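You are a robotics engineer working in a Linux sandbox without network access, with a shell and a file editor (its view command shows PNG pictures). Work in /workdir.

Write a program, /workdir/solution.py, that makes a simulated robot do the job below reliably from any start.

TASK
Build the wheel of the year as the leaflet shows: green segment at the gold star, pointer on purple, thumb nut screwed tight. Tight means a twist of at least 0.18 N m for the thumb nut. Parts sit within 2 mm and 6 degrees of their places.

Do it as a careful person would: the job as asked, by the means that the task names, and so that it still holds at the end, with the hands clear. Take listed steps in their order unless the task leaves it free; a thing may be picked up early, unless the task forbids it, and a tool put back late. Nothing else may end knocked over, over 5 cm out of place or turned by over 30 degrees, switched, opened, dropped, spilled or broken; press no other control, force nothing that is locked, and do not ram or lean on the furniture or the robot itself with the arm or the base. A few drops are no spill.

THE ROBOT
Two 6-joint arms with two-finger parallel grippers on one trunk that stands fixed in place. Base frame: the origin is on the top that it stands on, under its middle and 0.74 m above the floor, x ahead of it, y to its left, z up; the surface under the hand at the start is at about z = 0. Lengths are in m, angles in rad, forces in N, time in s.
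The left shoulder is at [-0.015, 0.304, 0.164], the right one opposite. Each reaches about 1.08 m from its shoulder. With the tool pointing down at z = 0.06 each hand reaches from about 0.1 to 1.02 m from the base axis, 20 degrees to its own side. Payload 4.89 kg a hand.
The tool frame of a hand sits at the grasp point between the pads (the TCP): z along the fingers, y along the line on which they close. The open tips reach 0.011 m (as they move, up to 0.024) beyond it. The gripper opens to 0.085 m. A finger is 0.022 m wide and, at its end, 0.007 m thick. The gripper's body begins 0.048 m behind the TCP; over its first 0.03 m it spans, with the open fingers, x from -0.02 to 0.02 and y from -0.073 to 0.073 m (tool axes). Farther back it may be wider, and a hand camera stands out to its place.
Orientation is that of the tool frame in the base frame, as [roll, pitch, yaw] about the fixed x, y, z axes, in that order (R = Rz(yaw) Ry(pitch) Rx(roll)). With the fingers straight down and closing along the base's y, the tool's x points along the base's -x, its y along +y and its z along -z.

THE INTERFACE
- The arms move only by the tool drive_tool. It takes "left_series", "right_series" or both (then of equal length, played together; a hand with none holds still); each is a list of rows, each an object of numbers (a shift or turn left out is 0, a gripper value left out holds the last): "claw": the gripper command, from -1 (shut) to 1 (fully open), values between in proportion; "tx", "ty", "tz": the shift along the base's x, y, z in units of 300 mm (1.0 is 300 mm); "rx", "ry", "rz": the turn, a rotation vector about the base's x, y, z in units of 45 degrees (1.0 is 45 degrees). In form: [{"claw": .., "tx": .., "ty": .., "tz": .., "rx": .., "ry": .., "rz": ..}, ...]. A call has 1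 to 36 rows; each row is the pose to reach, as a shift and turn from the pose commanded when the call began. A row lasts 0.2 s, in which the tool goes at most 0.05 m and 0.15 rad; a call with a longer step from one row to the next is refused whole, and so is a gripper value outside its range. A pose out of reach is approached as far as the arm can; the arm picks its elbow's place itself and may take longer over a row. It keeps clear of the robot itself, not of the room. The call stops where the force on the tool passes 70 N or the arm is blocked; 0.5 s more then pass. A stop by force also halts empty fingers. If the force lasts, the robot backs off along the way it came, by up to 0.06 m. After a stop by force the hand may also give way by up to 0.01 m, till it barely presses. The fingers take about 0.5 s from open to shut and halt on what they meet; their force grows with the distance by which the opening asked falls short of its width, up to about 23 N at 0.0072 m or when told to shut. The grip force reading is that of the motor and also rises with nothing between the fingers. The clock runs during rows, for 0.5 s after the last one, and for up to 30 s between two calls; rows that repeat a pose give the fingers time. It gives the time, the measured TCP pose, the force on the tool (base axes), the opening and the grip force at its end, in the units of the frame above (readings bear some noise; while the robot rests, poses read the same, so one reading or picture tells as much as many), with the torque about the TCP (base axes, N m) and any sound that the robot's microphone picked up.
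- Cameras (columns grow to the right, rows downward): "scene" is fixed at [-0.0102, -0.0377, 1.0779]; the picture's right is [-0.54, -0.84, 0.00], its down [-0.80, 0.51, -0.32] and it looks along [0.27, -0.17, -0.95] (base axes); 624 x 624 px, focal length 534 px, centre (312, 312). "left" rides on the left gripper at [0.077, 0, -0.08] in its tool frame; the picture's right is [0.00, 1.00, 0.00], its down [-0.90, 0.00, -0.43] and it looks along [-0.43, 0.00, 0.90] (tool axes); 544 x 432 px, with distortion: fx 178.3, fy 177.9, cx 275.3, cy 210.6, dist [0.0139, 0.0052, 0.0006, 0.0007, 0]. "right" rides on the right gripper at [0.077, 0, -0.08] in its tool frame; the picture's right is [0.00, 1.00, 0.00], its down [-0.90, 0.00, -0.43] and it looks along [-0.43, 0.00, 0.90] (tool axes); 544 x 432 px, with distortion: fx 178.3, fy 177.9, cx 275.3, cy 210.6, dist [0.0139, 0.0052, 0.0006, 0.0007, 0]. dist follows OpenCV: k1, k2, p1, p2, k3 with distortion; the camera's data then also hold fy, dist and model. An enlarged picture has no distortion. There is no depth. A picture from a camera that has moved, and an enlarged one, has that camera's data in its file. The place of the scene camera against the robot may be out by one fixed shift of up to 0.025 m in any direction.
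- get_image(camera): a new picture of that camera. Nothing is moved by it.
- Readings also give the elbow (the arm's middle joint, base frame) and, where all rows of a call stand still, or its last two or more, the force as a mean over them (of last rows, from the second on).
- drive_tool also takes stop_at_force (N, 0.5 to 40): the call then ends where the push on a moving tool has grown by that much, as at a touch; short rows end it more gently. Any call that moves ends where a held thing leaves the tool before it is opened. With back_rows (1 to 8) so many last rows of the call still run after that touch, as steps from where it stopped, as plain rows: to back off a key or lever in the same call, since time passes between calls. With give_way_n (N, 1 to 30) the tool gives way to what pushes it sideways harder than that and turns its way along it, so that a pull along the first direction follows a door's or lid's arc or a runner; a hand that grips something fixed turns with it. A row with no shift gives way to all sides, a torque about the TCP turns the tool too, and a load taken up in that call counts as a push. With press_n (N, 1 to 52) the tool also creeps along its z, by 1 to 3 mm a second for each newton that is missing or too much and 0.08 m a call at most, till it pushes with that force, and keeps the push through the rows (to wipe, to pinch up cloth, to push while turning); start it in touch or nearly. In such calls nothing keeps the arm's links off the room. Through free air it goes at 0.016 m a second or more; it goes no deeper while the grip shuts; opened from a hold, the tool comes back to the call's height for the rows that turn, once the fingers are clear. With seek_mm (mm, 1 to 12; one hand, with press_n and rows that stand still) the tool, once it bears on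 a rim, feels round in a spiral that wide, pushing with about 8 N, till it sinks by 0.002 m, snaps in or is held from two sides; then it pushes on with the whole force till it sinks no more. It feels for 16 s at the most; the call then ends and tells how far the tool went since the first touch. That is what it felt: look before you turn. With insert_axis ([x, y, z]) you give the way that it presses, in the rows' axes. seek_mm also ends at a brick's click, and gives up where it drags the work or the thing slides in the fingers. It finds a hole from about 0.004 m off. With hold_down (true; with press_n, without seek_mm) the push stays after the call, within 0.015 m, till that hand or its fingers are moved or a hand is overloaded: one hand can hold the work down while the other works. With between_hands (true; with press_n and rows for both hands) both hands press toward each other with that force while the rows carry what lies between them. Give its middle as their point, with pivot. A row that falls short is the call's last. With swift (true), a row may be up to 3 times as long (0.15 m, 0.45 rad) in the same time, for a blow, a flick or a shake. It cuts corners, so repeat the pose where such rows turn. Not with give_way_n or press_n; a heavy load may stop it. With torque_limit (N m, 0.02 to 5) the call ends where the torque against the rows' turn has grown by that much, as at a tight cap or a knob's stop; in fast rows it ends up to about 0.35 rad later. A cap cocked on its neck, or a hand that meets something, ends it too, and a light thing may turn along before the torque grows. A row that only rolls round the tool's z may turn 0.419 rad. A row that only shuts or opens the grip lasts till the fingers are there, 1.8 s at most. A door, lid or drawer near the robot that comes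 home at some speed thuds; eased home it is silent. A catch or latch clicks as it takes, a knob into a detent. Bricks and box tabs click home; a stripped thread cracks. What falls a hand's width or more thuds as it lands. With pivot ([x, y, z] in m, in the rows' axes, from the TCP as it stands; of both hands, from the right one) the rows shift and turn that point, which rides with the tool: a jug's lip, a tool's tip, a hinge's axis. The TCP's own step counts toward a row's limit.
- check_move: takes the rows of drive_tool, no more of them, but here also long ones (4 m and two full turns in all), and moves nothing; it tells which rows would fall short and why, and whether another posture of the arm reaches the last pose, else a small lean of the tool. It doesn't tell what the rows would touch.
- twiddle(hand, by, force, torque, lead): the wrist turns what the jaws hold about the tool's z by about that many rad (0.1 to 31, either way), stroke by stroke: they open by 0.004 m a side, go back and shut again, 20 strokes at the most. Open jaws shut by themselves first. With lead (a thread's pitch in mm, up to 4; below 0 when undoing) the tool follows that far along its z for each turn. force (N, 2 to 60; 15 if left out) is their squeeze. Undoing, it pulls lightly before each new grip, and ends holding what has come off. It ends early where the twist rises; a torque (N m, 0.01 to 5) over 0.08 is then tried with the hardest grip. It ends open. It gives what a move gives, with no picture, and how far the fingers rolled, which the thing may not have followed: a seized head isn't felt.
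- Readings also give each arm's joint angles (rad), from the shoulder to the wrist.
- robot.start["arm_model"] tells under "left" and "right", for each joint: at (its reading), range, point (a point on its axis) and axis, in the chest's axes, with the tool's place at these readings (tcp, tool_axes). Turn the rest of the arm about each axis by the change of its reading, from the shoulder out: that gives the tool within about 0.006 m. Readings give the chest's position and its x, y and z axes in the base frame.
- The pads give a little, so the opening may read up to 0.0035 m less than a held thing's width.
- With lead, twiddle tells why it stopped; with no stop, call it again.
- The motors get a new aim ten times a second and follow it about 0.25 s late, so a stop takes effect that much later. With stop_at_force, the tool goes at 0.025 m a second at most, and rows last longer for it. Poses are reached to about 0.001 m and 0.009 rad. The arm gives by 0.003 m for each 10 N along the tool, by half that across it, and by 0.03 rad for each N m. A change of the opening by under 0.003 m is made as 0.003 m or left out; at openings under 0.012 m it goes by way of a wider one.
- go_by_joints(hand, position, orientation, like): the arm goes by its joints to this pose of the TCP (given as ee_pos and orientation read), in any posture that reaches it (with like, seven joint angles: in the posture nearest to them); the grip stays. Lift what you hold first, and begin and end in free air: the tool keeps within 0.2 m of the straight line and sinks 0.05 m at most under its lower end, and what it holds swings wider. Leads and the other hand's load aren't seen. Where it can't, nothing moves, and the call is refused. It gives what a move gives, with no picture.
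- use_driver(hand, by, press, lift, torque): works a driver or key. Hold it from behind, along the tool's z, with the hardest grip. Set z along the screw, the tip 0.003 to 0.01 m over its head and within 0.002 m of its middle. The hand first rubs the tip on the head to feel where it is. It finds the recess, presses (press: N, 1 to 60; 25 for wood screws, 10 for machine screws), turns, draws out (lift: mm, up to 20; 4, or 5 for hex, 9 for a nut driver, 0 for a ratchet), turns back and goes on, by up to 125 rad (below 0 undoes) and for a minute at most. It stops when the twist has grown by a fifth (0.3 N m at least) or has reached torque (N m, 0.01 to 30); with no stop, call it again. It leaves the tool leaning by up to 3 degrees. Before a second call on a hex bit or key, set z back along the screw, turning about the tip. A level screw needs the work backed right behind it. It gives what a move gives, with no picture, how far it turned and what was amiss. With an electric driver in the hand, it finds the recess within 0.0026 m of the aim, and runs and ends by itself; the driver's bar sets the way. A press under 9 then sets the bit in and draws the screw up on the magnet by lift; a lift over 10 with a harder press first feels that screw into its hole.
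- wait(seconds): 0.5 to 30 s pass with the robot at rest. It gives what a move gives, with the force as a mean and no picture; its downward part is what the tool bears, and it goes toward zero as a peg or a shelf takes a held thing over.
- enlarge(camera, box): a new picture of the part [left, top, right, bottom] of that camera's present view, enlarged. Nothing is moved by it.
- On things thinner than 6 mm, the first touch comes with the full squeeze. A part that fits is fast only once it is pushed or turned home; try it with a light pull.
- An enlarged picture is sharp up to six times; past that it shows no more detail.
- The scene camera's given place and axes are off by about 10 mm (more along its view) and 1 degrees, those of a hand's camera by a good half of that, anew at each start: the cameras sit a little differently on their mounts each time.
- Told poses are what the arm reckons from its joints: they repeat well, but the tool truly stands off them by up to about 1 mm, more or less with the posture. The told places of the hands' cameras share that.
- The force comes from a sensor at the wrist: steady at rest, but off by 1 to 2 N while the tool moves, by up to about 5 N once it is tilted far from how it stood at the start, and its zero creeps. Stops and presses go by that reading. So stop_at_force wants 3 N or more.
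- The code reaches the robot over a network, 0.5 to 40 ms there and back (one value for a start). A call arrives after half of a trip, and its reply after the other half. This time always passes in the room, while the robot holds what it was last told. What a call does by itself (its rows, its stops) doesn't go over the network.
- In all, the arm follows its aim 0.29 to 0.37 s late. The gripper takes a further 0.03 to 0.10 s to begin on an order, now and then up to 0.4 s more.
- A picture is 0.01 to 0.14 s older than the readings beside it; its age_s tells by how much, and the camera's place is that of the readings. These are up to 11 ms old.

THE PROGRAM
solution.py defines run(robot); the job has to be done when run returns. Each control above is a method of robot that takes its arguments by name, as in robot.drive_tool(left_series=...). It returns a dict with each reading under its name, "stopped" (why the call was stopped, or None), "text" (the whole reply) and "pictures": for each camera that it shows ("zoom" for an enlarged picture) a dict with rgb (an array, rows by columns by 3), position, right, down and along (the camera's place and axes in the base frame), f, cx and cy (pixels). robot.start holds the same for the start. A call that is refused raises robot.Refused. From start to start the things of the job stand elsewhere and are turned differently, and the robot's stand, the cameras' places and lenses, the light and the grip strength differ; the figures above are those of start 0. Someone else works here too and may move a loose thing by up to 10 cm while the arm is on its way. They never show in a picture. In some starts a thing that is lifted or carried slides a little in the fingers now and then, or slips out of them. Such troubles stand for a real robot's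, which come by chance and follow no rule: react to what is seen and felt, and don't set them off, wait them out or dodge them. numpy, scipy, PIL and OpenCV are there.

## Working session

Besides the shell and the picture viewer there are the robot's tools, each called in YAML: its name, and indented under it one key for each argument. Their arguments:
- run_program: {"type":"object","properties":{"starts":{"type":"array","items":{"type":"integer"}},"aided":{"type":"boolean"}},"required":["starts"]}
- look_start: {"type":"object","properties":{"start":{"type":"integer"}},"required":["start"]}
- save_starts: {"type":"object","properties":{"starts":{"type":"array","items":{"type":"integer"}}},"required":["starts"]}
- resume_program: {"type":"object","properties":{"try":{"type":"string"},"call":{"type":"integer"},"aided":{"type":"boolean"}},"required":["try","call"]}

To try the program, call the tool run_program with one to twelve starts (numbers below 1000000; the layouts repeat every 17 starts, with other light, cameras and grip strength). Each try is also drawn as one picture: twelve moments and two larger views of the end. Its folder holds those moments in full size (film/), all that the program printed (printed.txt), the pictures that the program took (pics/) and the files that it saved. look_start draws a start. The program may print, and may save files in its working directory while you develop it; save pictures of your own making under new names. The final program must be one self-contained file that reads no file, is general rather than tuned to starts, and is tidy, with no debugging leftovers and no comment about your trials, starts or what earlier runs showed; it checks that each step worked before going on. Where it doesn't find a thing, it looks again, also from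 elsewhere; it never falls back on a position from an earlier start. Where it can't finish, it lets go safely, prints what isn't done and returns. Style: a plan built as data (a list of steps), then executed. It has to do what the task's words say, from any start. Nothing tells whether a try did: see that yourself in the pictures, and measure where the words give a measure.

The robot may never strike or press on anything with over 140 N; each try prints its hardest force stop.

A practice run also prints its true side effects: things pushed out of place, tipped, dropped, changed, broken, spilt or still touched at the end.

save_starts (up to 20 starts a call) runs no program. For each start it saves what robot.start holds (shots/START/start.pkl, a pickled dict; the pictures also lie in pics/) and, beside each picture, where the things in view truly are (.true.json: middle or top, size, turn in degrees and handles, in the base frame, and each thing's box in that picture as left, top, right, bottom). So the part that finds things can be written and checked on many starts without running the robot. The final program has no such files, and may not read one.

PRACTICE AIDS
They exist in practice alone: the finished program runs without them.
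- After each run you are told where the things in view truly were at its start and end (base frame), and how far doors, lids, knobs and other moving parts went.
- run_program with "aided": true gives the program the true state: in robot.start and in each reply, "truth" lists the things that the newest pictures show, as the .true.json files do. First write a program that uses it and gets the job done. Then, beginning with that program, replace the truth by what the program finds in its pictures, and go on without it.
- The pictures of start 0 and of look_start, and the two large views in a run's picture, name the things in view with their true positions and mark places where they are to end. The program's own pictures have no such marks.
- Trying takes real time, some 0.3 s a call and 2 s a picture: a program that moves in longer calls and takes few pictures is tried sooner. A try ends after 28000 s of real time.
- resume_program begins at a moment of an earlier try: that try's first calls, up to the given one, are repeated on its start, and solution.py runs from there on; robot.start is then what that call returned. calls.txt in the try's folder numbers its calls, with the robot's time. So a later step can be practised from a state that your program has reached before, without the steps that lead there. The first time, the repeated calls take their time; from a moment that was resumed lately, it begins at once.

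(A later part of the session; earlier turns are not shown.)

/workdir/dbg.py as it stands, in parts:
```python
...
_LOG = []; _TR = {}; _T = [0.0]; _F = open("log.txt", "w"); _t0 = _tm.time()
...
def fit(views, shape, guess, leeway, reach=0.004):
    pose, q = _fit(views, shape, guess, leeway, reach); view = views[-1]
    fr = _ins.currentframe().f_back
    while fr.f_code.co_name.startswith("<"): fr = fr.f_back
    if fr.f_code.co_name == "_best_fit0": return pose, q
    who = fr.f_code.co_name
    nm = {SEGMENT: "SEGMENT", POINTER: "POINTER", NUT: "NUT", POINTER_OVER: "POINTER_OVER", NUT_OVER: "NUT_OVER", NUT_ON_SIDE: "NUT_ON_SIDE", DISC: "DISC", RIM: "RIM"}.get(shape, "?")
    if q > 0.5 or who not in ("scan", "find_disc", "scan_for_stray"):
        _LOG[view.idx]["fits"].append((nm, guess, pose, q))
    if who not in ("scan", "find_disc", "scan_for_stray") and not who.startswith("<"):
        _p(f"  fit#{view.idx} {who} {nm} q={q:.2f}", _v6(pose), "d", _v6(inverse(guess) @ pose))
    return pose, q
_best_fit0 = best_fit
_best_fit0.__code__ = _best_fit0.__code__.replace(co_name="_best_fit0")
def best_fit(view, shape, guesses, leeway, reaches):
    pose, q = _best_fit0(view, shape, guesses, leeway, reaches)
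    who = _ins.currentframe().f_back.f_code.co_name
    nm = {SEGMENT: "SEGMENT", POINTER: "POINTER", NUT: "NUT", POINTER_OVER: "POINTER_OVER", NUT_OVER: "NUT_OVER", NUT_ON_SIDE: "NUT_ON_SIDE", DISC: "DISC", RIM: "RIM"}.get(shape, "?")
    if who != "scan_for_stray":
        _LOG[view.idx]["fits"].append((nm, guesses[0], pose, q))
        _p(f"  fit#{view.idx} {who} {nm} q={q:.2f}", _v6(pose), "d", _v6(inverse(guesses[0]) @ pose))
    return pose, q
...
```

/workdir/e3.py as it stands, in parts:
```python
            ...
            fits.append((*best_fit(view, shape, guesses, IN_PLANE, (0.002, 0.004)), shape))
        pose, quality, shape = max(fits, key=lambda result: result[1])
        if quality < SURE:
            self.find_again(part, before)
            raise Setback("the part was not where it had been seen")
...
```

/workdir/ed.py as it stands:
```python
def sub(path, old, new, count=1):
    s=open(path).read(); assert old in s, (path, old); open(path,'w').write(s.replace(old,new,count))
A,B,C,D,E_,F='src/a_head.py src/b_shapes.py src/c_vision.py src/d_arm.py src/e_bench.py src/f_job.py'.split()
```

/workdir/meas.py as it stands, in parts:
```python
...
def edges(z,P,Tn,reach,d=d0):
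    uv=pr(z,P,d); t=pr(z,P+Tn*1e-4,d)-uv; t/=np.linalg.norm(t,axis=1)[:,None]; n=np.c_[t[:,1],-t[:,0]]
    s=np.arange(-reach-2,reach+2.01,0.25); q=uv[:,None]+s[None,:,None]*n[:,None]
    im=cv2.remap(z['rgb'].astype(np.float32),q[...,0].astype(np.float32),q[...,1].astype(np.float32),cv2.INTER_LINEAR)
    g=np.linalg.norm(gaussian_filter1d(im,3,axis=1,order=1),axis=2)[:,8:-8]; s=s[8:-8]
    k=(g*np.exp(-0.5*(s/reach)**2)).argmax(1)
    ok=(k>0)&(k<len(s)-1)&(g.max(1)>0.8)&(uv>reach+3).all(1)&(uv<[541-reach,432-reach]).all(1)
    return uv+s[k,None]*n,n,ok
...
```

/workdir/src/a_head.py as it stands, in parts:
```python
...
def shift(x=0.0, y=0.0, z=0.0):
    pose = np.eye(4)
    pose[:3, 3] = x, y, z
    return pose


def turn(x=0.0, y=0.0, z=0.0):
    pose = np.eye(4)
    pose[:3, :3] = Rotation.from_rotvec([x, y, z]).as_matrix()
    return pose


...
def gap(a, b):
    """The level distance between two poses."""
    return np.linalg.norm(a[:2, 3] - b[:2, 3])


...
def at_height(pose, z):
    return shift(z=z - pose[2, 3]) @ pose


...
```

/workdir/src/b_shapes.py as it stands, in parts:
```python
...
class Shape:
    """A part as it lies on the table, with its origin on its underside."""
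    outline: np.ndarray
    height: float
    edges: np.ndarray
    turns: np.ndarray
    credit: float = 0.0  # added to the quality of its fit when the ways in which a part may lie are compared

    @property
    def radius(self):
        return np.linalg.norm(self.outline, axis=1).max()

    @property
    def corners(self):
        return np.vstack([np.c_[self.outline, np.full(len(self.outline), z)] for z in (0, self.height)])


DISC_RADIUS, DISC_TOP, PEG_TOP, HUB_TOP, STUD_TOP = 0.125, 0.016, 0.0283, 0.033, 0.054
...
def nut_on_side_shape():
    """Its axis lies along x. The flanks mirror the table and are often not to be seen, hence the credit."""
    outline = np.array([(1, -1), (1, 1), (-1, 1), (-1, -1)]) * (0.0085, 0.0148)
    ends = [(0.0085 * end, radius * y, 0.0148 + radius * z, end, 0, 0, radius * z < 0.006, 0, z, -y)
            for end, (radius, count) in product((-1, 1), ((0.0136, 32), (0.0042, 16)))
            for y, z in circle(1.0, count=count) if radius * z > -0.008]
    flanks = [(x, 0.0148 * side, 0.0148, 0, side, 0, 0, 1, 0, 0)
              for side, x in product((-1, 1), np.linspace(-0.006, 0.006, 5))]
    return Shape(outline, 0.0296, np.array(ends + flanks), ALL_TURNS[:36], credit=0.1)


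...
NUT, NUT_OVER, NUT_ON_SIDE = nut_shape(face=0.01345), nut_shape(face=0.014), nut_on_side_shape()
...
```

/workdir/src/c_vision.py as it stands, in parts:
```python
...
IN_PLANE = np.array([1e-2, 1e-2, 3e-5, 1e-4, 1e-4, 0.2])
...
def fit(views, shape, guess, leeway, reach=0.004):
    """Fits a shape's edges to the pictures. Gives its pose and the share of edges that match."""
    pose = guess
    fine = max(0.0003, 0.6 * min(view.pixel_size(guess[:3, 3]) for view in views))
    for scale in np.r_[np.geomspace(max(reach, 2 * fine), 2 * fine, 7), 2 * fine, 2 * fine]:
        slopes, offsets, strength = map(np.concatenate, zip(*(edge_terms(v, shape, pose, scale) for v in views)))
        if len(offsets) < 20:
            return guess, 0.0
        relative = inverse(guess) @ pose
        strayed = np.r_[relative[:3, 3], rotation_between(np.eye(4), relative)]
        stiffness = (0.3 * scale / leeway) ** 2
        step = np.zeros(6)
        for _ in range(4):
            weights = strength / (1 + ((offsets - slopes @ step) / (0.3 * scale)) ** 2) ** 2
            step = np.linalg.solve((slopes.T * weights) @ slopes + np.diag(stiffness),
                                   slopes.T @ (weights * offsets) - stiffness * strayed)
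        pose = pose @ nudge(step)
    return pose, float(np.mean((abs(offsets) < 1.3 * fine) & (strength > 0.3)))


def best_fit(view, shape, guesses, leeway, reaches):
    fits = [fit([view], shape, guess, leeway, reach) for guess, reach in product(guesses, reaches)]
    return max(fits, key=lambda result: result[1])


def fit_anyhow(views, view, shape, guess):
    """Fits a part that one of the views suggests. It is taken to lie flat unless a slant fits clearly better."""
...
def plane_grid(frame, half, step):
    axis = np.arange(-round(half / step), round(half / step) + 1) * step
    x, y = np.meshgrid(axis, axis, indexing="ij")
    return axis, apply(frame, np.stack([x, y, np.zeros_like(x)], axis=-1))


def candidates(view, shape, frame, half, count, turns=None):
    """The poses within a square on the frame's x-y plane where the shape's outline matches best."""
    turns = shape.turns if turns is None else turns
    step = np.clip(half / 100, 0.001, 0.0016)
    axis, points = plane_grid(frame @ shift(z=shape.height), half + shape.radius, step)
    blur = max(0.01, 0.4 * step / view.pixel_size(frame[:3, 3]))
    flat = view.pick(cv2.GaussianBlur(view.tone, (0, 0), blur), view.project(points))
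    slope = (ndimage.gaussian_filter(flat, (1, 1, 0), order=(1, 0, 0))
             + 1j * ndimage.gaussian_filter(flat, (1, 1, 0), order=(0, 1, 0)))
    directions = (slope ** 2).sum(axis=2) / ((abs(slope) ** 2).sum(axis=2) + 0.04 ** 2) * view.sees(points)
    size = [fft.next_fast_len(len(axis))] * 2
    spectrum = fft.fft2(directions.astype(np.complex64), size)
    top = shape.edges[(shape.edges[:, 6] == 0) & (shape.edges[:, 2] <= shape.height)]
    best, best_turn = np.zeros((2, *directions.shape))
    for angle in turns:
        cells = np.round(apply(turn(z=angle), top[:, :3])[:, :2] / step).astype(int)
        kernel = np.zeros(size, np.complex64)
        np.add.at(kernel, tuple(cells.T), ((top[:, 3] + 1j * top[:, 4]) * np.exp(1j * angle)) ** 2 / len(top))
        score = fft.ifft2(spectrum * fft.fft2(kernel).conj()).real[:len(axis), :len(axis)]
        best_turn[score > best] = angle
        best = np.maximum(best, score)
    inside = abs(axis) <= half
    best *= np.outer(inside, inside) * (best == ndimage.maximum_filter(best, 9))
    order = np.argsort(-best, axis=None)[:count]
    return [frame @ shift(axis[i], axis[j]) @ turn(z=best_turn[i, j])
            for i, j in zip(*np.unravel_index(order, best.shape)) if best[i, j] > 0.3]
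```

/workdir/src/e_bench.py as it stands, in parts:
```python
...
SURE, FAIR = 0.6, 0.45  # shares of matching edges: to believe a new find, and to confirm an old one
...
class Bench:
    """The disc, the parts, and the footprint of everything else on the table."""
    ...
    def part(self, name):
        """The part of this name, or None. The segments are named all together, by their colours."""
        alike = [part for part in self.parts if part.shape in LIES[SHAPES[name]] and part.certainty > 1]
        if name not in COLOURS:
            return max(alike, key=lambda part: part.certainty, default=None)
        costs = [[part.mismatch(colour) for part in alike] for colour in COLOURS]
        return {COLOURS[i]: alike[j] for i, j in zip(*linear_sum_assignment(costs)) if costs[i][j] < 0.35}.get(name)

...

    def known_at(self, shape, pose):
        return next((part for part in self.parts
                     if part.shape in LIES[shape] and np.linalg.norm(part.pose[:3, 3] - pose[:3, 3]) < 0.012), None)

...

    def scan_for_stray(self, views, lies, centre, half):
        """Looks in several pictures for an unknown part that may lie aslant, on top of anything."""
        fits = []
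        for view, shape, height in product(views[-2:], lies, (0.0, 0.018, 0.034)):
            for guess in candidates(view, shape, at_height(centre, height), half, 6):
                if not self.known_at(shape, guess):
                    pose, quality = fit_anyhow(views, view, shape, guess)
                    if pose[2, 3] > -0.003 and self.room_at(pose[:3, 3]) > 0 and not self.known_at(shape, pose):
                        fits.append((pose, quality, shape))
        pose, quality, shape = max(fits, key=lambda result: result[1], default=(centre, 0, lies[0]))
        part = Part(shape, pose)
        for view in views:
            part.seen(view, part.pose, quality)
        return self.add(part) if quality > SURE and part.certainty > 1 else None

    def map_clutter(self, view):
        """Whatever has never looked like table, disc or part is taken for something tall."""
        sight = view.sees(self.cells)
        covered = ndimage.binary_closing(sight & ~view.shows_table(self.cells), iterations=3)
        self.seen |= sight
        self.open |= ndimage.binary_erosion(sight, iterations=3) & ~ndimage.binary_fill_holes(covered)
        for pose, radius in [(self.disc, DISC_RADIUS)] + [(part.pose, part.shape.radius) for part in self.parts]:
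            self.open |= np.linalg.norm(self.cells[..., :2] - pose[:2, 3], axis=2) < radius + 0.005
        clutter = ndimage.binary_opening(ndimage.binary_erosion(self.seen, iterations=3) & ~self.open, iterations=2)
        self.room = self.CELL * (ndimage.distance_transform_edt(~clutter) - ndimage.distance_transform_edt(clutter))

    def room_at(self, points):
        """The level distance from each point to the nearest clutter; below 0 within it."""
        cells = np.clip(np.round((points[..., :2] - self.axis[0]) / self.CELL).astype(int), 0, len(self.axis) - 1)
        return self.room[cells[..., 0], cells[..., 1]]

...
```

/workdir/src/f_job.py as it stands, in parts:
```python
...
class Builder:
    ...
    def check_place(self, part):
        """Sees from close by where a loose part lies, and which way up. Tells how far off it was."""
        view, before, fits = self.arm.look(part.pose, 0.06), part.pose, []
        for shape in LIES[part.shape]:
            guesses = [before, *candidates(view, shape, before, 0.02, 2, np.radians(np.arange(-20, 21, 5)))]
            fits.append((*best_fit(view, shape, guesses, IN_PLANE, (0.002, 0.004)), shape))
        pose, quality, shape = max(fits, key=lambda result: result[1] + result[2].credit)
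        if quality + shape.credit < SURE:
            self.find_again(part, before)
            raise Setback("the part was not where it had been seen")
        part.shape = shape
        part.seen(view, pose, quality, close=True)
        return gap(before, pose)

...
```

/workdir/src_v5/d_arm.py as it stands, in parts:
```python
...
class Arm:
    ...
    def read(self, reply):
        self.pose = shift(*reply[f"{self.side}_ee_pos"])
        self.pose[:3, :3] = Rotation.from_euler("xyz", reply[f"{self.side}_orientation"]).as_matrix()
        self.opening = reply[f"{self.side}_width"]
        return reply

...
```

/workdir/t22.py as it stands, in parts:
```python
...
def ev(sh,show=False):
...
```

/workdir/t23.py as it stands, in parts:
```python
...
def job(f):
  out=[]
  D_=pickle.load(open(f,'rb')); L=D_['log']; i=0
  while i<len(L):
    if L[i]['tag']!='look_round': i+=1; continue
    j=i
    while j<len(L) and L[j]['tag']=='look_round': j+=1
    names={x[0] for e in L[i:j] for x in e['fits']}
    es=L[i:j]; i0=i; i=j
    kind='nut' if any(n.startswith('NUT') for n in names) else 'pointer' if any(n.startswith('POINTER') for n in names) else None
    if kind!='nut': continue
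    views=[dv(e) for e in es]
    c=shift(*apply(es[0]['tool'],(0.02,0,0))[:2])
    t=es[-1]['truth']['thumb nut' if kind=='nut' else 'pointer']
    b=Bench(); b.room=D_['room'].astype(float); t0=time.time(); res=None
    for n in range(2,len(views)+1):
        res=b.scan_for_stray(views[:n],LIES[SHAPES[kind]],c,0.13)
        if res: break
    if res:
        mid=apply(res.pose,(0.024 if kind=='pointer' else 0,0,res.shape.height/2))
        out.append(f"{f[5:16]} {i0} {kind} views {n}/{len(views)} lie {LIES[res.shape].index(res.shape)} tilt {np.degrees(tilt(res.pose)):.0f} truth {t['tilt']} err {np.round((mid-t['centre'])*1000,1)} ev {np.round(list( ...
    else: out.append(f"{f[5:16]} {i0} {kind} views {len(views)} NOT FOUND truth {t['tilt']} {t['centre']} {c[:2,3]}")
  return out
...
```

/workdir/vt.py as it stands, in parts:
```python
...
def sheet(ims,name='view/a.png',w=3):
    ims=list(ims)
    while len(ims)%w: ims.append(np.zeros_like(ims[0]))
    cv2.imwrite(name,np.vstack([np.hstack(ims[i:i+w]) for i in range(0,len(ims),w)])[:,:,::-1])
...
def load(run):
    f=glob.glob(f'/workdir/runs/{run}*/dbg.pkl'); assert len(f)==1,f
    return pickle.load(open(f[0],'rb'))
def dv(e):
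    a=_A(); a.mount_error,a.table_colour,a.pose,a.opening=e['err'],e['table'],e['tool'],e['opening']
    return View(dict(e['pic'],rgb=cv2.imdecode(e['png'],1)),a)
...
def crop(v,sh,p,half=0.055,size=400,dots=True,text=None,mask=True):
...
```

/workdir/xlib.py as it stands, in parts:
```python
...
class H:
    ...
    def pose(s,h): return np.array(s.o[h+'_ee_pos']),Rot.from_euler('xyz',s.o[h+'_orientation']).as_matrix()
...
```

```bash
cd /workdir && cat > e_tmp.py <<'EOF'
from ed import *
sub(B,'''# added to the quality of its fit when the ways in which a part may lie are compared''','''# added to the quality of its fits''')
sub(F,'''        pose, quality, shape = max(fits, key=lambda result: result[1] + result[2].credit)
        if quality + shape.credit < SURE:
''','''        pose, quality, shape = max(fits, key=lambda result: result[1])
        if quality < SURE:
''')
sub(C,'''Gives its pose and the share of edges that match."""''','''Gives its pose, and as quality the share of edges that match."""''')
sub(C,'''    return pose, float(np.mean((abs(offsets) < 1.3 * fine) & (strength > 0.3)))''','''    return pose, np.mean((abs(offsets) < 1.3 * fine) & (strength > 0.3)) + shape.credit''')
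sub(E_,'''self.room_at(pose[:3, 3]) > 0 and''','''self.room_at(pose[:3, 3]) > 0.015 and''')
sub('t23.py',"if kind!='nut': continue","if not kind: continue")
EOF
python3 e_tmp.py && rm e_tmp.py; OMP_NUM_THREADS=1 timeout 575 python3 t23.py 020 019 014_start19 014_start21 018 | grep -v "lie 0 tilt 0 truth 0\|lie 1 tilt 0 truth 180"
```

```text
020_start18 86 nut views 3/4 lie 2 tilt 8 truth 90 err [ 0.4 -0.7  0.4] ev [0.31 0.31 0.31] room 0.087
020_start18 104 nut views 2/4 lie 2 tilt 10 truth 90 err [ 0.3 -0.1 -0.2] ev [0.51 0.51] room 0.025
020_start18 111 nut views 2/2 lie 2 tilt 0 truth 90 err [ 0.4 -0.3  0.8] ev [0.36 0.36] room 0.087
020_start18 114 nut views 3/3 lie 2 tilt 7 truth 90 err [ 0.6 -0.8 -0.4] ev [0.34 0.34 0.34] room 0.083
020_start18 130 nut views 2 NOT FOUND truth 90 [0.384, -0.313, 0.014] [ 0.39 -0.31]
020_start18 136 nut views 2/2 lie 2 tilt 7 truth 90 err [ 0.4 -0.5 -1.7] ev [0.36 0.36] room 0.081
020_start19 82 nut views 3/3 lie 2 tilt 0 truth 90 err [-0.2  0.8  0.8] ev [0.24 0.24 0.24] room 0.089
020_start19 97 nut views 2/3 lie 2 tilt 14 truth 90 err [-0.3 -0.  -2.3] ev [0.32 0.32] room 0.100
020_start20 86 nut views 2/4 lie 2 tilt 9 truth 90 err [0.6 1.2 1.1] ev [0.38 0.38] room 0.090
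020_start20 94 nut views 2/2 lie 2 tilt 0 truth 90 err [-0.2  0.5  0.8] ev [0.48 0.48] room 0.090
020_start23 85 nut views 2/2 lie 2 tilt 0 truth 90 err [-0.9  0.6  0.8] ev [0.36 0.36] room 0.178
020_start23 91 nut views 2/2 lie 2 tilt 11 truth 90 err [-0.6 -0.9 -1.9] ev [0.53 0.53] room 0.188
020_start25 86 nut views 3/5 lie 2 tilt 28 truth 90 err [ 3.4  4.4 16.1] ev [0.29 0.29 0.29] room 0.117
020_start25 102 nut views 2/2 lie 2 tilt 0 truth 90 err [-0.4  0.4  0.8] ev [0.37 0.37] room 0.134
020_start26 98 nut views 3/4 lie 2 tilt 32 truth 90 err [5.8 0.8 6.1] ev [0.24 0.24 0.24] room 0.147
020_start27 81 nut views 2/3 lie 2 tilt 4 truth 90 err [-0.2 -0.3  0.8] ev [0.44 0.44] room 0.087
020_start27 99 nut views 2/2 lie 1 tilt 3 truth 0 err [-0.3 -0.1 -3.4] ev [0.43 0.43] room 0.081
020_start29 79 nut views 2/3 lie 2 tilt 0 truth 90 err [-0.9  0.6  0.8] ev [0.38 0.38] room 0.080
020_start29 86 nut views 2/2 lie 1 tilt 0 truth 179 err [ 0.1  1.2 -2.5] ev [0.39 0.39] room 0.075
020_start32 112 nut views 2/2 lie 2 tilt 0 truth 90 err [-0.9  1.6  0.8] ev [0.33 0.33] room 0.086
020_start32 125 nut views 2/2 lie 2 tilt 0 truth 90 err [-1.   1.   0.8] ev [0.32 0.32] room 0.091
020_start32 129 nut views 2/3 lie 2 tilt 4 truth 90 err [-0.6  1.6 -2.2] ev [0.4 0.4] room 0.086
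020_start32 135 nut views 2/2 lie 2 tilt 0 truth 90 err [-1.   0.9  0.8] ev [0.34 0.34] room 0.086
020_start32 138 nut views 2/2 lie 2 tilt 0 truth 90 err [-1.   1.1  0.8] ev [0.39 0.39] room 0.086
020_start32 142 nut views 2/3 lie 2 tilt 9 truth 90 err [-0.6  1.7 -1.1] ev [0.43 0.43] room 0.090
019_start17 43 nut views 2 NOT FOUND truth 90 [0.47, -0.323, 0.014] [ 0.47 -0.32]
019_start17 47 nut views 2/2 lie 2 tilt 0 truth 90 err [1.2 0.2 0.8] ev [0.51 0.51] room 0.166
019_start17 53 nut views 2/3 lie 1 tilt 0 truth 179 err [ 0.7 -0.3 -4.5] ev [0.28 0.28] room 0.117
019_start54 26 pointer views 2/2 lie 0 tilt 0 truth 180 err [ 0.1 -0.2 -0. ] ev [0.41 0.41] room 0.173
019_start54 32 pointer views 2/2 lie 0 tilt 0 truth 180 err [ 0.7 -1.3  0. ] ev [0.46 0.46] room 0.171
019_start54 44 pointer views 2/2 lie 0 tilt 14 truth 15 err [ 0.9 -1.5  0.2] ev [0.45 0.45] room 0.272
019_start54 57 nut views 2 NOT FOUND truth 90 [0.463, 0.284, 0.014] [0.46 0.28]
019_start54 60 nut views 2/2 lie 2 tilt 0 truth 90 err [ 0.6 -0.6  0.8] ev [0.33 0.33] room 0.161
019_start54 65 nut views 2/2 lie 2 tilt 11 truth 90 err [ 0.8 -0.1 -0.6] ev [0.39 0.39] room 0.161
014_start19 82 pointer views 2/2 lie 0 tilt 1 truth 0 err [-1.  -0.4  0.1] ev [0.49 0.49] room 0.150
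014_start19 91 nut views 2/5 lie 2 tilt 10 truth 90 err [-1.3  0.2  3. ] ev [0.44 0.44] room 0.225
014_start19 238 nut views 2/5 lie 2 tilt 12 truth 90 err [ 0.  -0.5  0.2] ev [0.4 0.4] room 0.220
014_start19 259 nut views 2/5 lie 2 tilt 6 truth 90 err [-0.1  0.7  0.1] ev [0.52 0.52] room 0.225
014_start19 301 nut views 2/5 lie 2 tilt 19 truth 90 err [ 0.2 -0.6  0.1] ev [0.36 0.36] room 0.220
014_start21 81 pointer views 2/2 lie 0 tilt 3 truth 1 err [ 0.8 -0.1 -1.9] ev [0.46 0.46] room 0.223
014_start21 90 nut views 2/4 lie 1 tilt 36 truth 143 err [-0.7 -1.1  1.3] ev [0.36 0.36] room 0.200
014_start21 95 nut views 2/2 lie 1 tilt 36 truth 143 err [-0.3 -0.7 -1. ] ev [0.41 0.41] room 0.200
014_start21 98 nut views 2/2 lie 1 tilt 35 truth 143 err [-0.5 -0.7  0.2] ev [0.4 0.4] room 0.200
```

```bash
cd /workdir && cat > e_tmp.py <<'EOF'
from ed import *
sub(E_,'''                if not self.known_at(shape, guess):
                    pose, quality = fit_anyhow(views, view, shape, guess)
                    if pose[2, 3] > -0.003 and self.room_at(pose[:3, 3]) > 0.015 and not self.known_at(shape, pose):
                        fits.append((pose, quality, shape))
''','''                if any(gap(guess, pose) < radius + shape.radius for pose, radius in self.footprints()):
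                    fits.append((*fit_anyhow(views, view, shape, guess), shape))
                elif height == 0:
                    fits.append((*fit(views, shape, guess, IN_PLANE), shape))
        fits = [(pose, quality, shape) for pose, quality, shape in fits
                if pose[2, 3] > -0.003 and self.room_at(pose[:3, 3]) > 0.015 and not self.known_at(shape, pose)]
''')
sub(E_,'''        """Looks in several pictures for an unknown part that may lie aslant, on top of anything."""''','''        """Looks in several pictures for an unknown part. Near the disc or another part, it may lie aslant."""''')
sub(E_,'''        for pose, radius in [(self.disc, DISC_RADIUS)] + [(part.pose, part.shape.radius) for part in self.parts]:
''','''        for pose, radius in self.footprints():
''')
sub(E_,'''    def known_at(self''','''    def footprints(self):
        return [(self.disc, DISC_RADIUS)] + [(part.pose, part.shape.radius) for part in self.parts]

    def known_at(self''')
sub('t23.py',"b=Bench(); b.room","b=Bench(); b.disc=shift(*es[-1]['truth']['slate disc']['centre'][:2]); b.room")
EOF
python3 e_tmp.py && rm e_tmp.py; OMP_NUM_THREADS=1 timeout 575 python3 t23.py 020 019 014_start19 014_start21 018 | grep -v "lie 0 tilt 0 truth 0\|lie 1 tilt 0 truth 180"
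```

```text
020_start18 86 nut views 4/4 lie 2 tilt 0 truth 90 err [0.3 0.2 0.8] ev [0.16 0.16 0.16 0.16] room 0.087
020_start18 104 nut views 3/4 lie 2 tilt 0 truth 90 err [-0.1 -1.   0.8] ev [0.25 0.25 0.25] room 0.025
020_start18 111 nut views 2/2 lie 2 tilt 0 truth 90 err [ 0.4 -0.3  0.8] ev [0.36 0.36] room 0.087
020_start18 114 nut views 3/3 lie 2 tilt 0 truth 90 err [-0.   0.6  0.8] ev [0.19 0.19 0.19] room 0.085
020_start18 130 nut views 2 NOT FOUND truth 90 [0.384, -0.313, 0.014] [ 0.39 -0.31]
020_start18 136 nut views 2 NOT FOUND truth 90 [0.386, -0.312, 0.014] [ 0.38 -0.31]
020_start19 82 nut views 3/3 lie 2 tilt 0 truth 90 err [-0.2  0.8  0.8] ev [0.24 0.24 0.24] room 0.089
020_start19 97 nut views 2/3 lie 2 tilt 0 truth 90 err [-0.1  0.4  0.8] ev [0.31 0.31] room 0.095
020_start20 86 nut views 3/4 lie 2 tilt 0 truth 90 err [0.4 1.6 0.8] ev [0.3 0.3 0.3] room 0.090
020_start20 94 nut views 2/2 lie 2 tilt 0 truth 90 err [-0.2  0.5  0.8] ev [0.48 0.48] room 0.090
020_start23 85 nut views 2/2 lie 2 tilt 0 truth 90 err [-1.   0.6  0.8] ev [0.36 0.36] room 0.178
020_start23 91 nut views 2/2 lie 2 tilt 0 truth 90 err [-1.7 -0.3  0.8] ev [0.44 0.44] room 0.186
020_start25 86 nut views 3/5 lie 2 tilt 0 truth 90 err [-0.3  1.1  0.8] ev [0.29 0.29 0.29] room 0.127
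020_start25 102 nut views 2/2 lie 2 tilt 0 truth 90 err [-0.4  0.4  0.8] ev [0.37 0.37] room 0.134
020_start26 98 nut views 4/4 lie 2 tilt 0 truth 90 err [1.2 0.2 0.8] ev [0.22 0.22 0.22 0.22] room 0.153
020_start27 81 nut views 3/3 lie 2 tilt 0 truth 90 err [-0.6  0.1  0.8] ev [0.28 0.28 0.28] room 0.085
020_start29 79 nut views 2/3 lie 2 tilt 0 truth 90 err [-0.9  0.6  0.8] ev [0.38 0.38] room 0.080
020_start29 86 nut views 2/2 lie 1 tilt 0 truth 179 err [ 0.1  1.2 -2.5] ev [0.38 0.38] room 0.075
020_start32 112 nut views 2/2 lie 2 tilt 0 truth 90 err [-0.9  1.6  0.8] ev [0.33 0.33] room 0.086
020_start32 118 nut views 2 NOT FOUND truth 180 [0.33, -0.282, 0.009] [ 0.33 -0.28]
020_start32 125 nut views 2/2 lie 2 tilt 0 truth 90 err [-1.   1.   0.8] ev [0.32 0.32] room 0.091
020_start32 129 nut views 3/3 lie 2 tilt 0 truth 90 err [-0.5  1.   0.8] ev [0.2 0.2 0.2] room 0.091
020_start32 135 nut views 2/2 lie 2 tilt 0 truth 90 err [-1.   0.9  0.8] ev [0.34 0.34] room 0.086
020_start32 138 nut views 2/2 lie 2 tilt 0 truth 90 err [-1.   1.1  0.8] ev [0.35 0.35] room 0.086
020_start32 142 nut views 3/3 lie 2 tilt 0 truth 90 err [-1.1  1.2  0.8] ev [0.22 0.22 0.22] room 0.090
019_start17 43 nut views 2 NOT FOUND truth 90 [0.47, -0.323, 0.014] [ 0.47 -0.32]
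019_start17 47 nut views 2 NOT FOUND truth 90 [0.442, -0.366, 0.014] [ 0.47 -0.32]
019_start17 53 nut views 3/3 lie 1 tilt 0 truth 179 err [ 0.7 -0.  -4.5] ev [0.32 0.32 0.32] room 0.117
019_start54 26 pointer views 2/2 lie 0 tilt 0 truth 180 err [ 0.1 -0.2 -0. ] ev [0.41 0.41] room 0.173
019_start54 32 pointer views 2/2 lie 0 tilt 0 truth 180 err [ 0.7 -1.3  0. ] ev [0.46 0.46] room 0.171
019_start54 44 pointer views 2/2 lie 0 tilt 14 truth 15 err [ 0.9 -1.5  0.2] ev [0.45 0.45] room 0.272
019_start54 57 nut views 2 NOT FOUND truth 90 [0.463, 0.284, 0.014] [0.46 0.28]
019_start54 60 nut views 2/2 lie 2 tilt 0 truth 90 err [ 0.6 -0.6  0.8] ev [0.33 0.33] room 0.161
019_start54 65 nut views 2 NOT FOUND truth 90 [0.461, 0.285, 0.014] [0.46 0.28]
014_start19 82 pointer views 2/2 lie 0 tilt 1 truth 0 err [-1.  -0.4  0.1] ev [0.49 0.49] room 0.150
014_start19 91 nut views 2/5 lie 2 tilt 10 truth 90 err [-1.3  0.2  3. ] ev [0.44 0.44] room 0.225
014_start19 238 nut views 2/5 lie 2 tilt 12 truth 90 err [ 0.  -0.5  0.2] ev [0.4 0.4] room 0.220
014_start19 259 nut views 2/5 lie 2 tilt 6 truth 90 err [-0.1  0.7  0.1] ev [0.52 0.52] room 0.225
014_start19 301 nut views 2/5 lie 2 tilt 19 truth 90 err [ 0.2 -0.6  0.1] ev [0.36 0.36] room 0.220
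014_start21 81 pointer views 2/2 lie 0 tilt 3 truth 1 err [ 0.8 -0.1 -1.9] ev [0.46 0.46] room 0.223
014_start21 90 nut views 2/4 lie 1 tilt 36 truth 143 err [-0.7 -1.1  1.3] ev [0.36 0.36] room 0.200
014_start21 95 nut views 2/2 lie 1 tilt 36 truth 143 err [-0.3 -0.7 -1. ] ev [0.41 0.41] room 0.200
014_start21 98 nut views 2/2 lie 1 tilt 35 truth 143 err [-0.5 -0.7  0.2] ev [0.4 0.4] room 0.200
```

```bash
cd /workdir && grep -n "best_fit(" src/*.py dbg.py && cat > e_tmp.py <<'EOF'
from ed import *
import re
for p in (C,E_,F):
    s=open(p).read()
    s=s.replace('def best_fit(view,','def best_fit(views,').replace('fits = [fit([view], shape, guess, leeway, reach) for guess','fits = [fit(views, shape, guess, leeway, reach) for guess')
    s=s.replace('best_fit(view,','best_fit([view],')
    open(p,'w').write(s)
sub(E_,'''fits.append((*fit(views, shape, guess, IN_PLANE), shape))''','''fits.append((*best_fit(views, shape, [guess], IN_PLANE, (0.002, 0.004, 0.008)), shape))''')
sub('dbg.py','''def best_fit(view, shape, guesses, leeway, reaches):
    pose, q = _best_fit0(view, shape, guesses, leeway, reaches)
''','''def best_fit(views, shape, guesses, leeway, reaches):
    pose, q = _best_fit0(views, shape, guesses, leeway, reaches); view = views[-1]
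''')
sub('dbg.py','''    if who != "scan_for_stray":''','''    if who == "scan_for_stray" and q > 0.5: _LOG[view.idx]["fits"].append((nm, guesses[0], pose, q))
    if who not in ("scan_for_stray", "fit_anyhow"):''')
s=open('dbg.py').read().replace('("scan", "find_disc", "scan_for_stray")','("scan", "find_disc", "scan_for_stray", "fit_anyhow")'); open('dbg.py','w').write(s)
EOF
python3 e_tmp.py && rm e_tmp.py; grep -n "best_fit(" src/*.py; OMP_NUM_THREADS=1 timeout 575 python3 t23.py 020 019 | grep -v "lie 0 tilt 0 truth 0\|lie 1 tilt 0 truth 180"
```

```text
src/c_vision.py:130:def best_fit(view, shape, guesses, leeway, reaches):
src/c_vision.py:138:    rough, _ = best_fit(view, shape, slants, FREE, [0.006])
src/e_bench.py:100:        pose, quality = best_fit(view, DISC, [self.disc], IN_PLANE, (0.002, 0.004, 0.008))
src/f_job.py:176:            fits.append((*best_fit(view, shape, guesses, IN_PLANE, (0.002, 0.004)), shape))
src/f_job.py:313:        held, quality = best_fit(view, shape, guesses, FREE if shape is NUT else IN_FINGERS, (0.002, 0.006))
src/f_job.py:397:        pose, quality = best_fit(view, NUT, [shift(z=z) @ seat for z in (0, 0.003, 0.006)], UP_AND_DOWN, [0.002])
dbg.py:30:def best_fit(view, shape, guesses, leeway, reaches):
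src/c_vision.py:130:def best_fit(views, shape, guesses, leeway, reaches):
src/c_vision.py:138:    rough, _ = best_fit([view], shape, slants, FREE, [0.006])
src/e_bench.py:100:        pose, quality = best_fit([view], DISC, [self.disc], IN_PLANE, (0.002, 0.004, 0.008))
src/e_bench.py:149:                    fits.append((*best_fit(views, shape, [guess], IN_PLANE, (0.002, 0.004, 0.008)), shape))
src/f_job.py:176:            fits.append((*best_fit([view], shape, guesses, IN_PLANE, (0.002, 0.004)), shape))
src/f_job.py:313:        held, quality = best_fit([view], shape, guesses, FREE if shape is NUT else IN_FINGERS, (0.002, 0.006))
src/f_job.py:397:        pose, quality = best_fit([view], NUT, [shift(z=z) @ seat for z in (0, 0.003, 0.006)], UP_AND_DOWN, [0.002])
020_start18 86 nut views 4/4 lie 2 tilt 0 truth 90 err [0.3 0.2 0.8] ev [0.16 0.16 0.16 0.16] room 0.087
020_start18 104 nut views 2/4 lie 2 tilt 0 truth 90 err [-0.2 -1.1  0.8] ev [0.37 0.37] room 0.025
020_start18 111 nut views 2/2 lie 2 tilt 0 truth 90 err [ 0.4 -0.3  0.8] ev [0.36 0.36] room 0.087
020_start18 114 nut views 3/3 lie 2 tilt 0 truth 90 err [-0.   0.6  0.8] ev [0.19 0.19 0.19] room 0.085
020_start18 130 nut views 2 NOT FOUND truth 90 [0.384, -0.313, 0.014] [ 0.39 -0.31]
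020_start18 136 nut views 2 NOT FOUND truth 90 [0.386, -0.312, 0.014] [ 0.38 -0.31]
020_start19 82 nut views 3/3 lie 2 tilt 0 truth 90 err [-0.2  0.8  0.8] ev [0.24 0.24 0.24] room 0.089
020_start19 97 nut views 2/3 lie 2 tilt 0 truth 90 err [-0.1  0.4  0.8] ev [0.31 0.31] room 0.095
020_start20 86 nut views 3/4 lie 2 tilt 0 truth 90 err [0.4 1.6 0.8] ev [0.3 0.3 0.3] room 0.090
020_start20 94 nut views 2/2 lie 2 tilt 0 truth 90 err [-0.2  0.5  0.8] ev [0.49 0.49] room 0.090
020_start23 85 nut views 2/2 lie 2 tilt 0 truth 90 err [-1.   0.6  0.8] ev [0.36 0.36] room 0.178
020_start23 91 nut views 2/2 lie 2 tilt 0 truth 90 err [-1.7 -0.3  0.8] ev [0.44 0.44] room 0.186
020_start25 86 nut views 2/5 lie 2 tilt 0 truth 90 err [-0.3  1.1  0.8] ev [0.32 0.32] room 0.127
020_start25 102 nut views 2/2 lie 2 tilt 0 truth 90 err [-0.4  0.4  0.8] ev [0.37 0.37] room 0.134
020_start26 98 nut views 4/4 lie 2 tilt 0 truth 90 err [ 1.2 -0.1  0.8] ev [0.23 0.23 0.23 0.23] room 0.153
020_start27 81 nut views 3/3 lie 2 tilt 0 truth 90 err [-0.6  0.1  0.8] ev [0.28 0.28 0.28] room 0.085
020_start29 79 nut views 2/3 lie 2 tilt 0 truth 90 err [-0.9  0.6  0.8] ev [0.38 0.38] room 0.080
020_start29 86 nut views 2/2 lie 1 tilt 0 truth 179 err [ 0.1  1.2 -2.5] ev [0.38 0.38] room 0.075
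020_start32 112 nut views 2/2 lie 2 tilt 0 truth 90 err [-0.9  1.6  0.8] ev [0.33 0.33] room 0.086
020_start32 118 nut views 2 NOT FOUND truth 180 [0.33, -0.282, 0.009] [ 0.33 -0.28]
020_start32 125 nut views 2/2 lie 2 tilt 0 truth 90 err [-1.   1.   0.8] ev [0.32 0.32] room 0.091
020_start32 129 nut views 3/3 lie 2 tilt 0 truth 90 err [-0.5  1.   0.8] ev [0.2 0.2 0.2] room 0.091
020_start32 135 nut views 2/2 lie 2 tilt 0 truth 90 err [-1.   0.9  0.8] ev [0.34 0.34] room 0.086
020_start32 138 nut views 2/2 lie 2 tilt 0 truth 90 err [-1.   1.1  0.8] ev [0.38 0.38] room 0.086
020_start32 142 nut views 3/3 lie 2 tilt 0 truth 90 err [-1.1  1.2  0.8] ev [0.22 0.22 0.22] room 0.090
019_start17 43 nut views 2 NOT FOUND truth 90 [0.47, -0.323, 0.014] [ 0.47 -0.32]
019_start17 47 nut views 2 NOT FOUND truth 90 [0.442, -0.366, 0.014] [ 0.47 -0.32]
019_start17 53 nut views 3/3 lie 1 tilt 0 truth 179 err [ 0.7 -0.  -4.5] ev [0.32 0.32 0.32] room 0.117
019_start54 26 pointer views 2/2 lie 0 tilt 0 truth 180 err [ 0.1 -0.2 -0. ] ev [0.41 0.41] room 0.173
019_start54 32 pointer views 2/2 lie 0 tilt 0 truth 180 err [ 0.7 -1.3  0. ] ev [0.46 0.46] room 0.171
019_start54 44 pointer views 2/2 lie 0 tilt 14 truth 15 err [ 0.9 -1.5  0.2] ev [0.45 0.45] room 0.272
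019_start54 57 nut views 2 NOT FOUND truth 90 [0.463, 0.284, 0.014] [0.46 0.28]
019_start54 60 nut views 2/2 lie 2 tilt 0 truth 90 err [ 0.6 -0.6  0.8] ev [0.33 0.33] room 0.161
019_start54 65 nut views 2 NOT FOUND truth 90 [0.461, 0.285, 0.014] [0.46 0.28]
```

```bash
cd /workdir && cat > t24.py <<'EOF'
from vt import *
ims=[]
for run,idx in (('020_start18',range(86,90)),('020_start26',range(98,102)),('019_start17',(47,48)),('020_start32',(118,119)),('020_start18',(130,131)),('019_start54',(65,66))):
    L=load(run)['log']; t=L[idx[-1]]['truth']['thumb nut']
    sh=NUT_ON_SIDE if t['tilt']<120 else NUT_OVER
    g=shift(*t['centre'][:2])@turn(z=np.radians(t['yaw']+90))
    vs=[dv(L[i]) for i in idx]
    p,q=best_fit(vs,sh,[g],IN_PLANE,(0.002,0.004))
    for v in vs:
        p1,q1=best_fit([v],sh,[g],IN_PLANE,(0.002,0.004))
        ims.append(crop(v,sh,p,half=0.035,size=320,mask=False,text=f'{run} all {q:.2f} one {q1:.2f} d{gap(p,p1)*1000:.1f}'))
sheet(ims,w=4)
EOF
python3 t24.py
```

```text
(no output)
```

View /workdir/view/a.png

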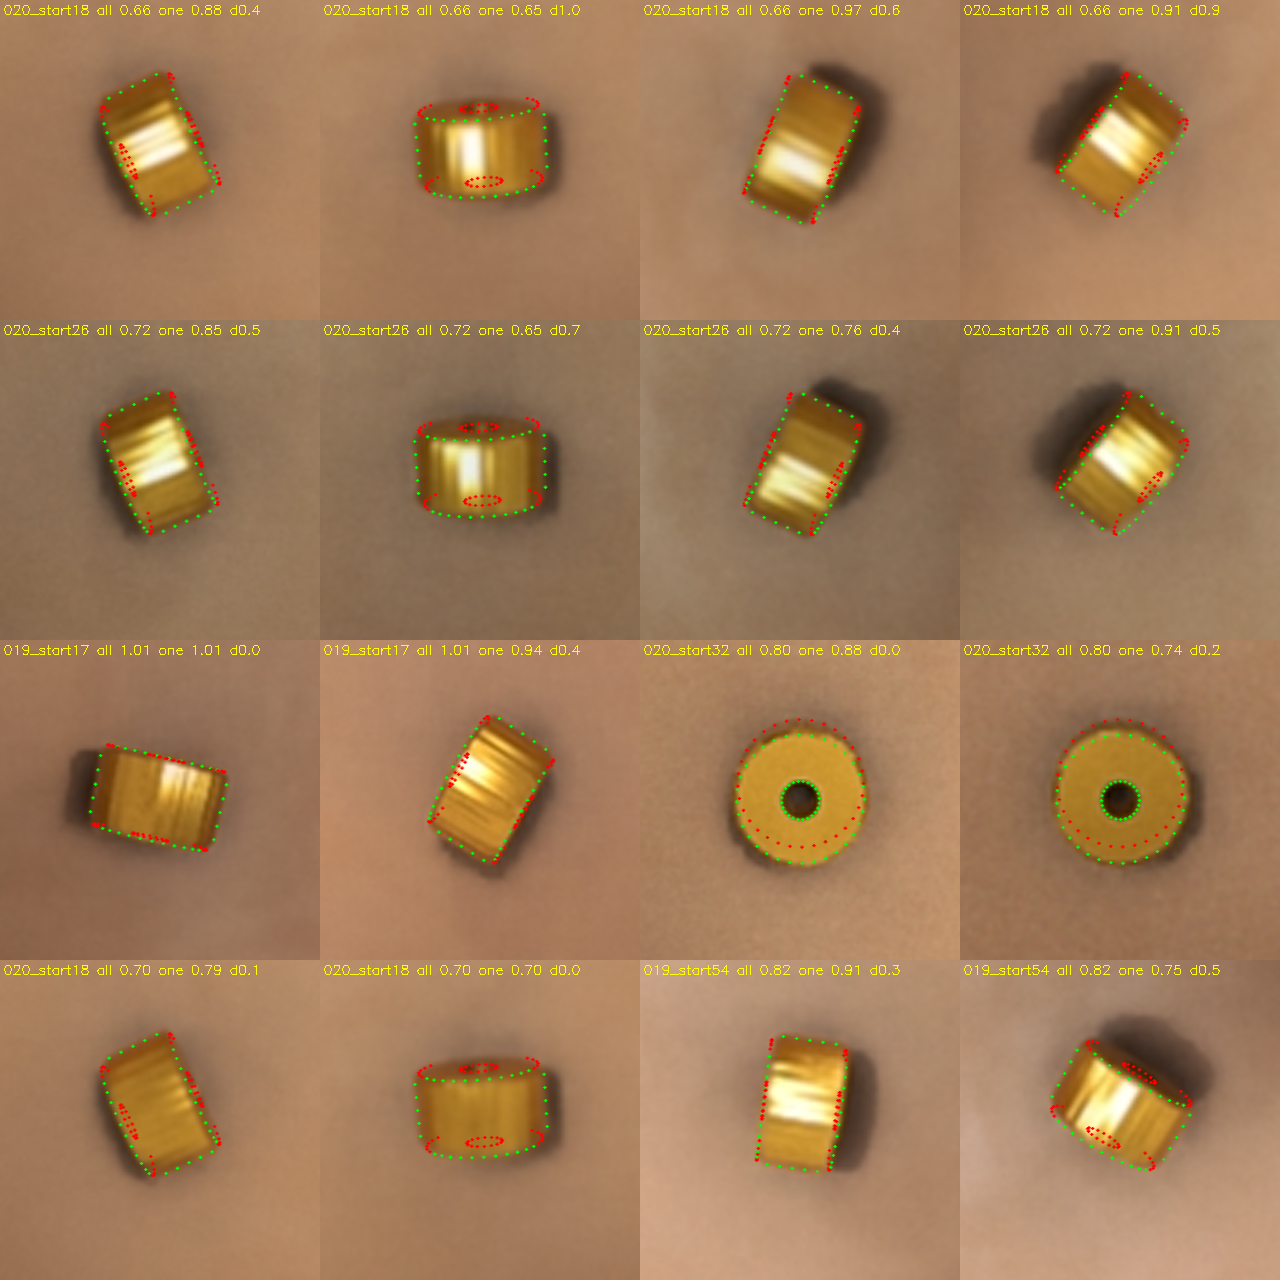

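```bash
cd /workdir && cat > e_tmp.py <<'EOF'
from ed import *
s=open(E_).read(); a=s.index('    def scan_for_stray'); b=s.index('        pose, quality, shape = max(fits')
open(E_,'w').write(s[:a]+'''    def scan_for_stray(self, views, lies, centre, half):
        """Looks in several pictures for an unknown part. Near the disc or another part, it may lie aslant."""
        def possible(shape, pose):
            return pose[2, 3] > -0.003 and self.room_at(pose[:3, 3]) > 0.015 and not self.known_at(shape, pose)

        fits = []
        for view, shape, height in product(views[-2:], lies, (0.0, 0.018, 0.034)):
            guesses = candidates(view, shape, at_height(centre, height), half, 60)
            for guess in [guess for guess in guesses if possible(shape, guess)][:6]:
                if any(gap(guess, pose) < radius + shape.radius for pose, radius in self.footprints()):
                    fits.append((*fit_anyhow(views, view, shape, guess), shape))
                elif height == 0:
                    fits.append((*best_fit(views, shape, [guess], IN_PLANE, (0.002, 0.004, 0.008)), shape))
        fits = [(pose, quality, shape) for pose, quality, shape in fits if possible(shape, pose)]
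'''+s[b:])
sub(C,'''    axis, points = plane_grid(frame @ shift(z=shape.height), half + shape.radius, step)
''','''    top = shape.edges[(shape.edges[:, 6] == 0) & (shape.edges[:, 2] <= shape.height)]
    axis, points = plane_grid(frame @ shift(z=top[:, 2].mean()), half + shape.radius, step)
''')
sub(C,'''    top = shape.edges[(shape.edges[:, 6] == 0) & (shape.edges[:, 2] <= shape.height)]
    best, best_turn''','''    best, best_turn''')
s=open(B).read()
s=s.replace('0.0148 + radius * z','0.0142 + radius * z').replace('(x, 0.0148 * side, 0.0148, 0','(x, 0.0146 * side, 0.0142, 0').replace('Shape(outline, 0.0296,','Shape(outline, 0.0288,')
open(B,'w').write(s)
EOF
python3 e_tmp.py && rm e_tmp.py; OMP_NUM_THREADS=1 timeout 575 python3 t23.py 020 019 014_start19 014_start21 | grep -v "lie 0 tilt 0 truth 0\|lie 1 tilt 0 truth 180"; cat > t22b.py <<'EOF'
from t22 import *
ev(NUT_ON_SIDE)
EOF
python3 t22b.py
```

```text
020_start18 86 nut views 4/4 lie 2 tilt 0 truth 90 err [0.3 0.1 0.4] ev [0.14 0.14 0.14 0.14] room 0.087
020_start18 104 nut views 2/4 lie 2 tilt 0 truth 90 err [-0.1 -1.3  0.4] ev [0.37 0.37] room 0.025
020_start18 111 nut views 2/2 lie 2 tilt 0 truth 90 err [ 0.3 -0.1  0.4] ev [0.37 0.37] room 0.087
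020_start18 114 nut views 3 NOT FOUND truth 90 [0.387, -0.313, 0.014] [ 0.39 -0.31]
020_start18 130 nut views 2 NOT FOUND truth 90 [0.384, -0.313, 0.014] [ 0.39 -0.31]
020_start18 136 nut views 2/2 lie 2 tilt 0 truth 90 err [ 0.  -0.4  0.4] ev [0.28 0.28] room 0.085
020_start19 82 nut views 3/3 lie 2 tilt 0 truth 90 err [-0.   0.8  0.4] ev [0.24 0.24 0.24] room 0.089
020_start19 97 nut views 3/3 lie 2 tilt 0 truth 90 err [-0.3  0.3  0.4] ev [0.28 0.28 0.28] room 0.095
020_start20 86 nut views 3/4 lie 2 tilt 0 truth 90 err [0.8 1.3 0.4] ev [0.2 0.2 0.2] room 0.090
020_start20 94 nut views 2/2 lie 2 tilt 0 truth 90 err [-0.3  0.4  0.4] ev [0.4 0.4] room 0.090
020_start23 85 nut views 2 NOT FOUND truth 90 [0.463, -0.177, 0.014] [ 0.47 -0.18]
020_start23 91 nut views 2/2 lie 2 tilt 0 truth 90 err [-1.6 -0.3  0.4] ev [0.47 0.47] room 0.186
020_start25 86 nut views 3/5 lie 2 tilt 0 truth 90 err [-0.   0.9  0.4] ev [0.2 0.2 0.2] room 0.127
020_start25 102 nut views 2/2 lie 2 tilt 0 truth 90 err [-0.5  0.2  0.4] ev [0.34 0.34] room 0.134
020_start26 98 nut views 4/4 lie 2 tilt 0 truth 90 err [1.3 0.2 0.4] ev [0.18 0.18 0.18 0.18] room 0.153
020_start27 81 nut views 3/3 lie 2 tilt 0 truth 90 err [-0.4  0.1  0.4] ev [0.23 0.23 0.23] room 0.085
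020_start29 79 nut views 2/3 lie 2 tilt 0 truth 90 err [-0.8  0.6  0.4] ev [0.37 0.37] room 0.080
020_start29 86 nut views 2/2 lie 1 tilt 0 truth 179 err [ 0.1  1.2 -2.5] ev [0.38 0.38] room 0.075
020_start32 112 nut views 2/2 lie 2 tilt 0 truth 90 err [-0.8  1.6  0.4] ev [0.31 0.31] room 0.086
020_start32 118 nut views 2 NOT FOUND truth 180 [0.33, -0.282, 0.009] [ 0.33 -0.28]
020_start32 125 nut views 2/2 lie 2 tilt 0 truth 90 err [-0.9  0.9  0.4] ev [0.28 0.28] room 0.091
020_start32 129 nut views 3/3 lie 2 tilt 0 truth 90 err [-0.7  1.   0.4] ev [0.26 0.26 0.26] room 0.091
020_start32 135 nut views 2/2 lie 2 tilt 0 truth 90 err [-1.4  1.   0.4] ev [0.3 0.3] room 0.086
020_start32 138 nut views 2/2 lie 2 tilt 0 truth 90 err [-1.1  1.1  0.4] ev [0.42 0.42] room 0.086
020_start32 142 nut views 2/3 lie 2 tilt 0 truth 90 err [-1.3  1.1  0.4] ev [0.37 0.37] room 0.090
019_start17 43 nut views 2 NOT FOUND truth 90 [0.47, -0.323, 0.014] [ 0.47 -0.32]
019_start17 47 nut views 2/2 lie 2 tilt 0 truth 90 err [1.  0.3 0.4] ev [0.46 0.46] room 0.166
019_start17 53 nut views 3/3 lie 1 tilt 0 truth 179 err [ 0.7 -0.  -4.5] ev [0.32 0.32 0.32] room 0.117
019_start54 26 pointer views 2/2 lie 0 tilt 0 truth 180 err [ 0.1 -0.2 -0. ] ev [0.41 0.41] room 0.173
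019_start54 32 pointer views 2/2 lie 0 tilt 0 truth 180 err [ 0.7 -1.3  0. ] ev [0.46 0.46] room 0.171
019_start54 44 pointer views 2/2 lie 0 tilt 14 truth 15 err [ 0.9 -1.5  0.2] ev [0.45 0.45] room 0.272
019_start54 57 nut views 2 NOT FOUND truth 90 [0.463, 0.284, 0.014] [0.46 0.28]
019_start54 60 nut views 2/2 lie 2 tilt 0 truth 90 err [ 0.6 -0.3  0.4] ev [0.35 0.35] room 0.161
019_start54 65 nut views 2/2 lie 2 tilt 0 truth 90 err [ 0.5 -0.3  0.4] ev [0.34 0.34] room 0.165
014_start19 82 pointer views 2/2 lie 0 tilt 1 truth 0 err [-1.  -0.4  0.1] ev [0.49 0.49] room 0.150
014_start19 91 nut views 2/5 lie 2 tilt 6 truth 90 err [-1.2 -0.1  5.9] ev [0.32 0.32] room 0.225
014_start19 238 nut views 2/5 lie 2 tilt 3 truth 90 err [-1.1 -0.5 -1.1] ev [0.47 0.47] room 0.225
014_start19 259 nut views 2/5 lie 2 tilt 5 truth 90 err [-1.   0.2  1.8] ev [0.41 0.41] room 0.225
014_start19 301 nut views 2/5 lie 2 tilt 14 truth 90 err [ 0.3 -0.6  0.5] ev [0.38 0.38] room 0.220
014_start21 81 pointer views 2/2 lie 0 tilt 3 truth 1 err [ 0.8 -0.1 -1.9] ev [0.46 0.46] room 0.223
014_start21 90 nut views 2/4 lie 1 tilt 36 truth 143 err [-0.7 -1.1  1.3] ev [0.36 0.36] room 0.200
014_start21 95 nut views 2/2 lie 1 tilt 36 truth 143 err [-0.3 -0.7 -1. ] ev [0.41 0.41] room 0.200
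014_start21 98 nut views 2/2 lie 1 tilt 35 truth 143 err [-0.5 -0.7  0.2] ev [0.4 0.4] room 0.200
236 112Traceback (most recent call last):
  File "/workdir/t22b.py", line 2, in <module>
    ev(NUT_ON_SIDE)
    ~~^^^^^^^^^^^^^
  File "/workdir/t22.py", line 17, in ev
    p,q=best_fit(d[0],sh,guesses,IN_PLANE,(0.002,0.004)); qs.append(q)
        ~~~~~~~~^^^^^^^^^^^^^^^^^^^^^^^^^^^^^^^^^^^^^^^^
  File "<string>", line 400, in best_fit
  File "<string>", line 382, in fit
TypeError: 'View' object is not iterable
```

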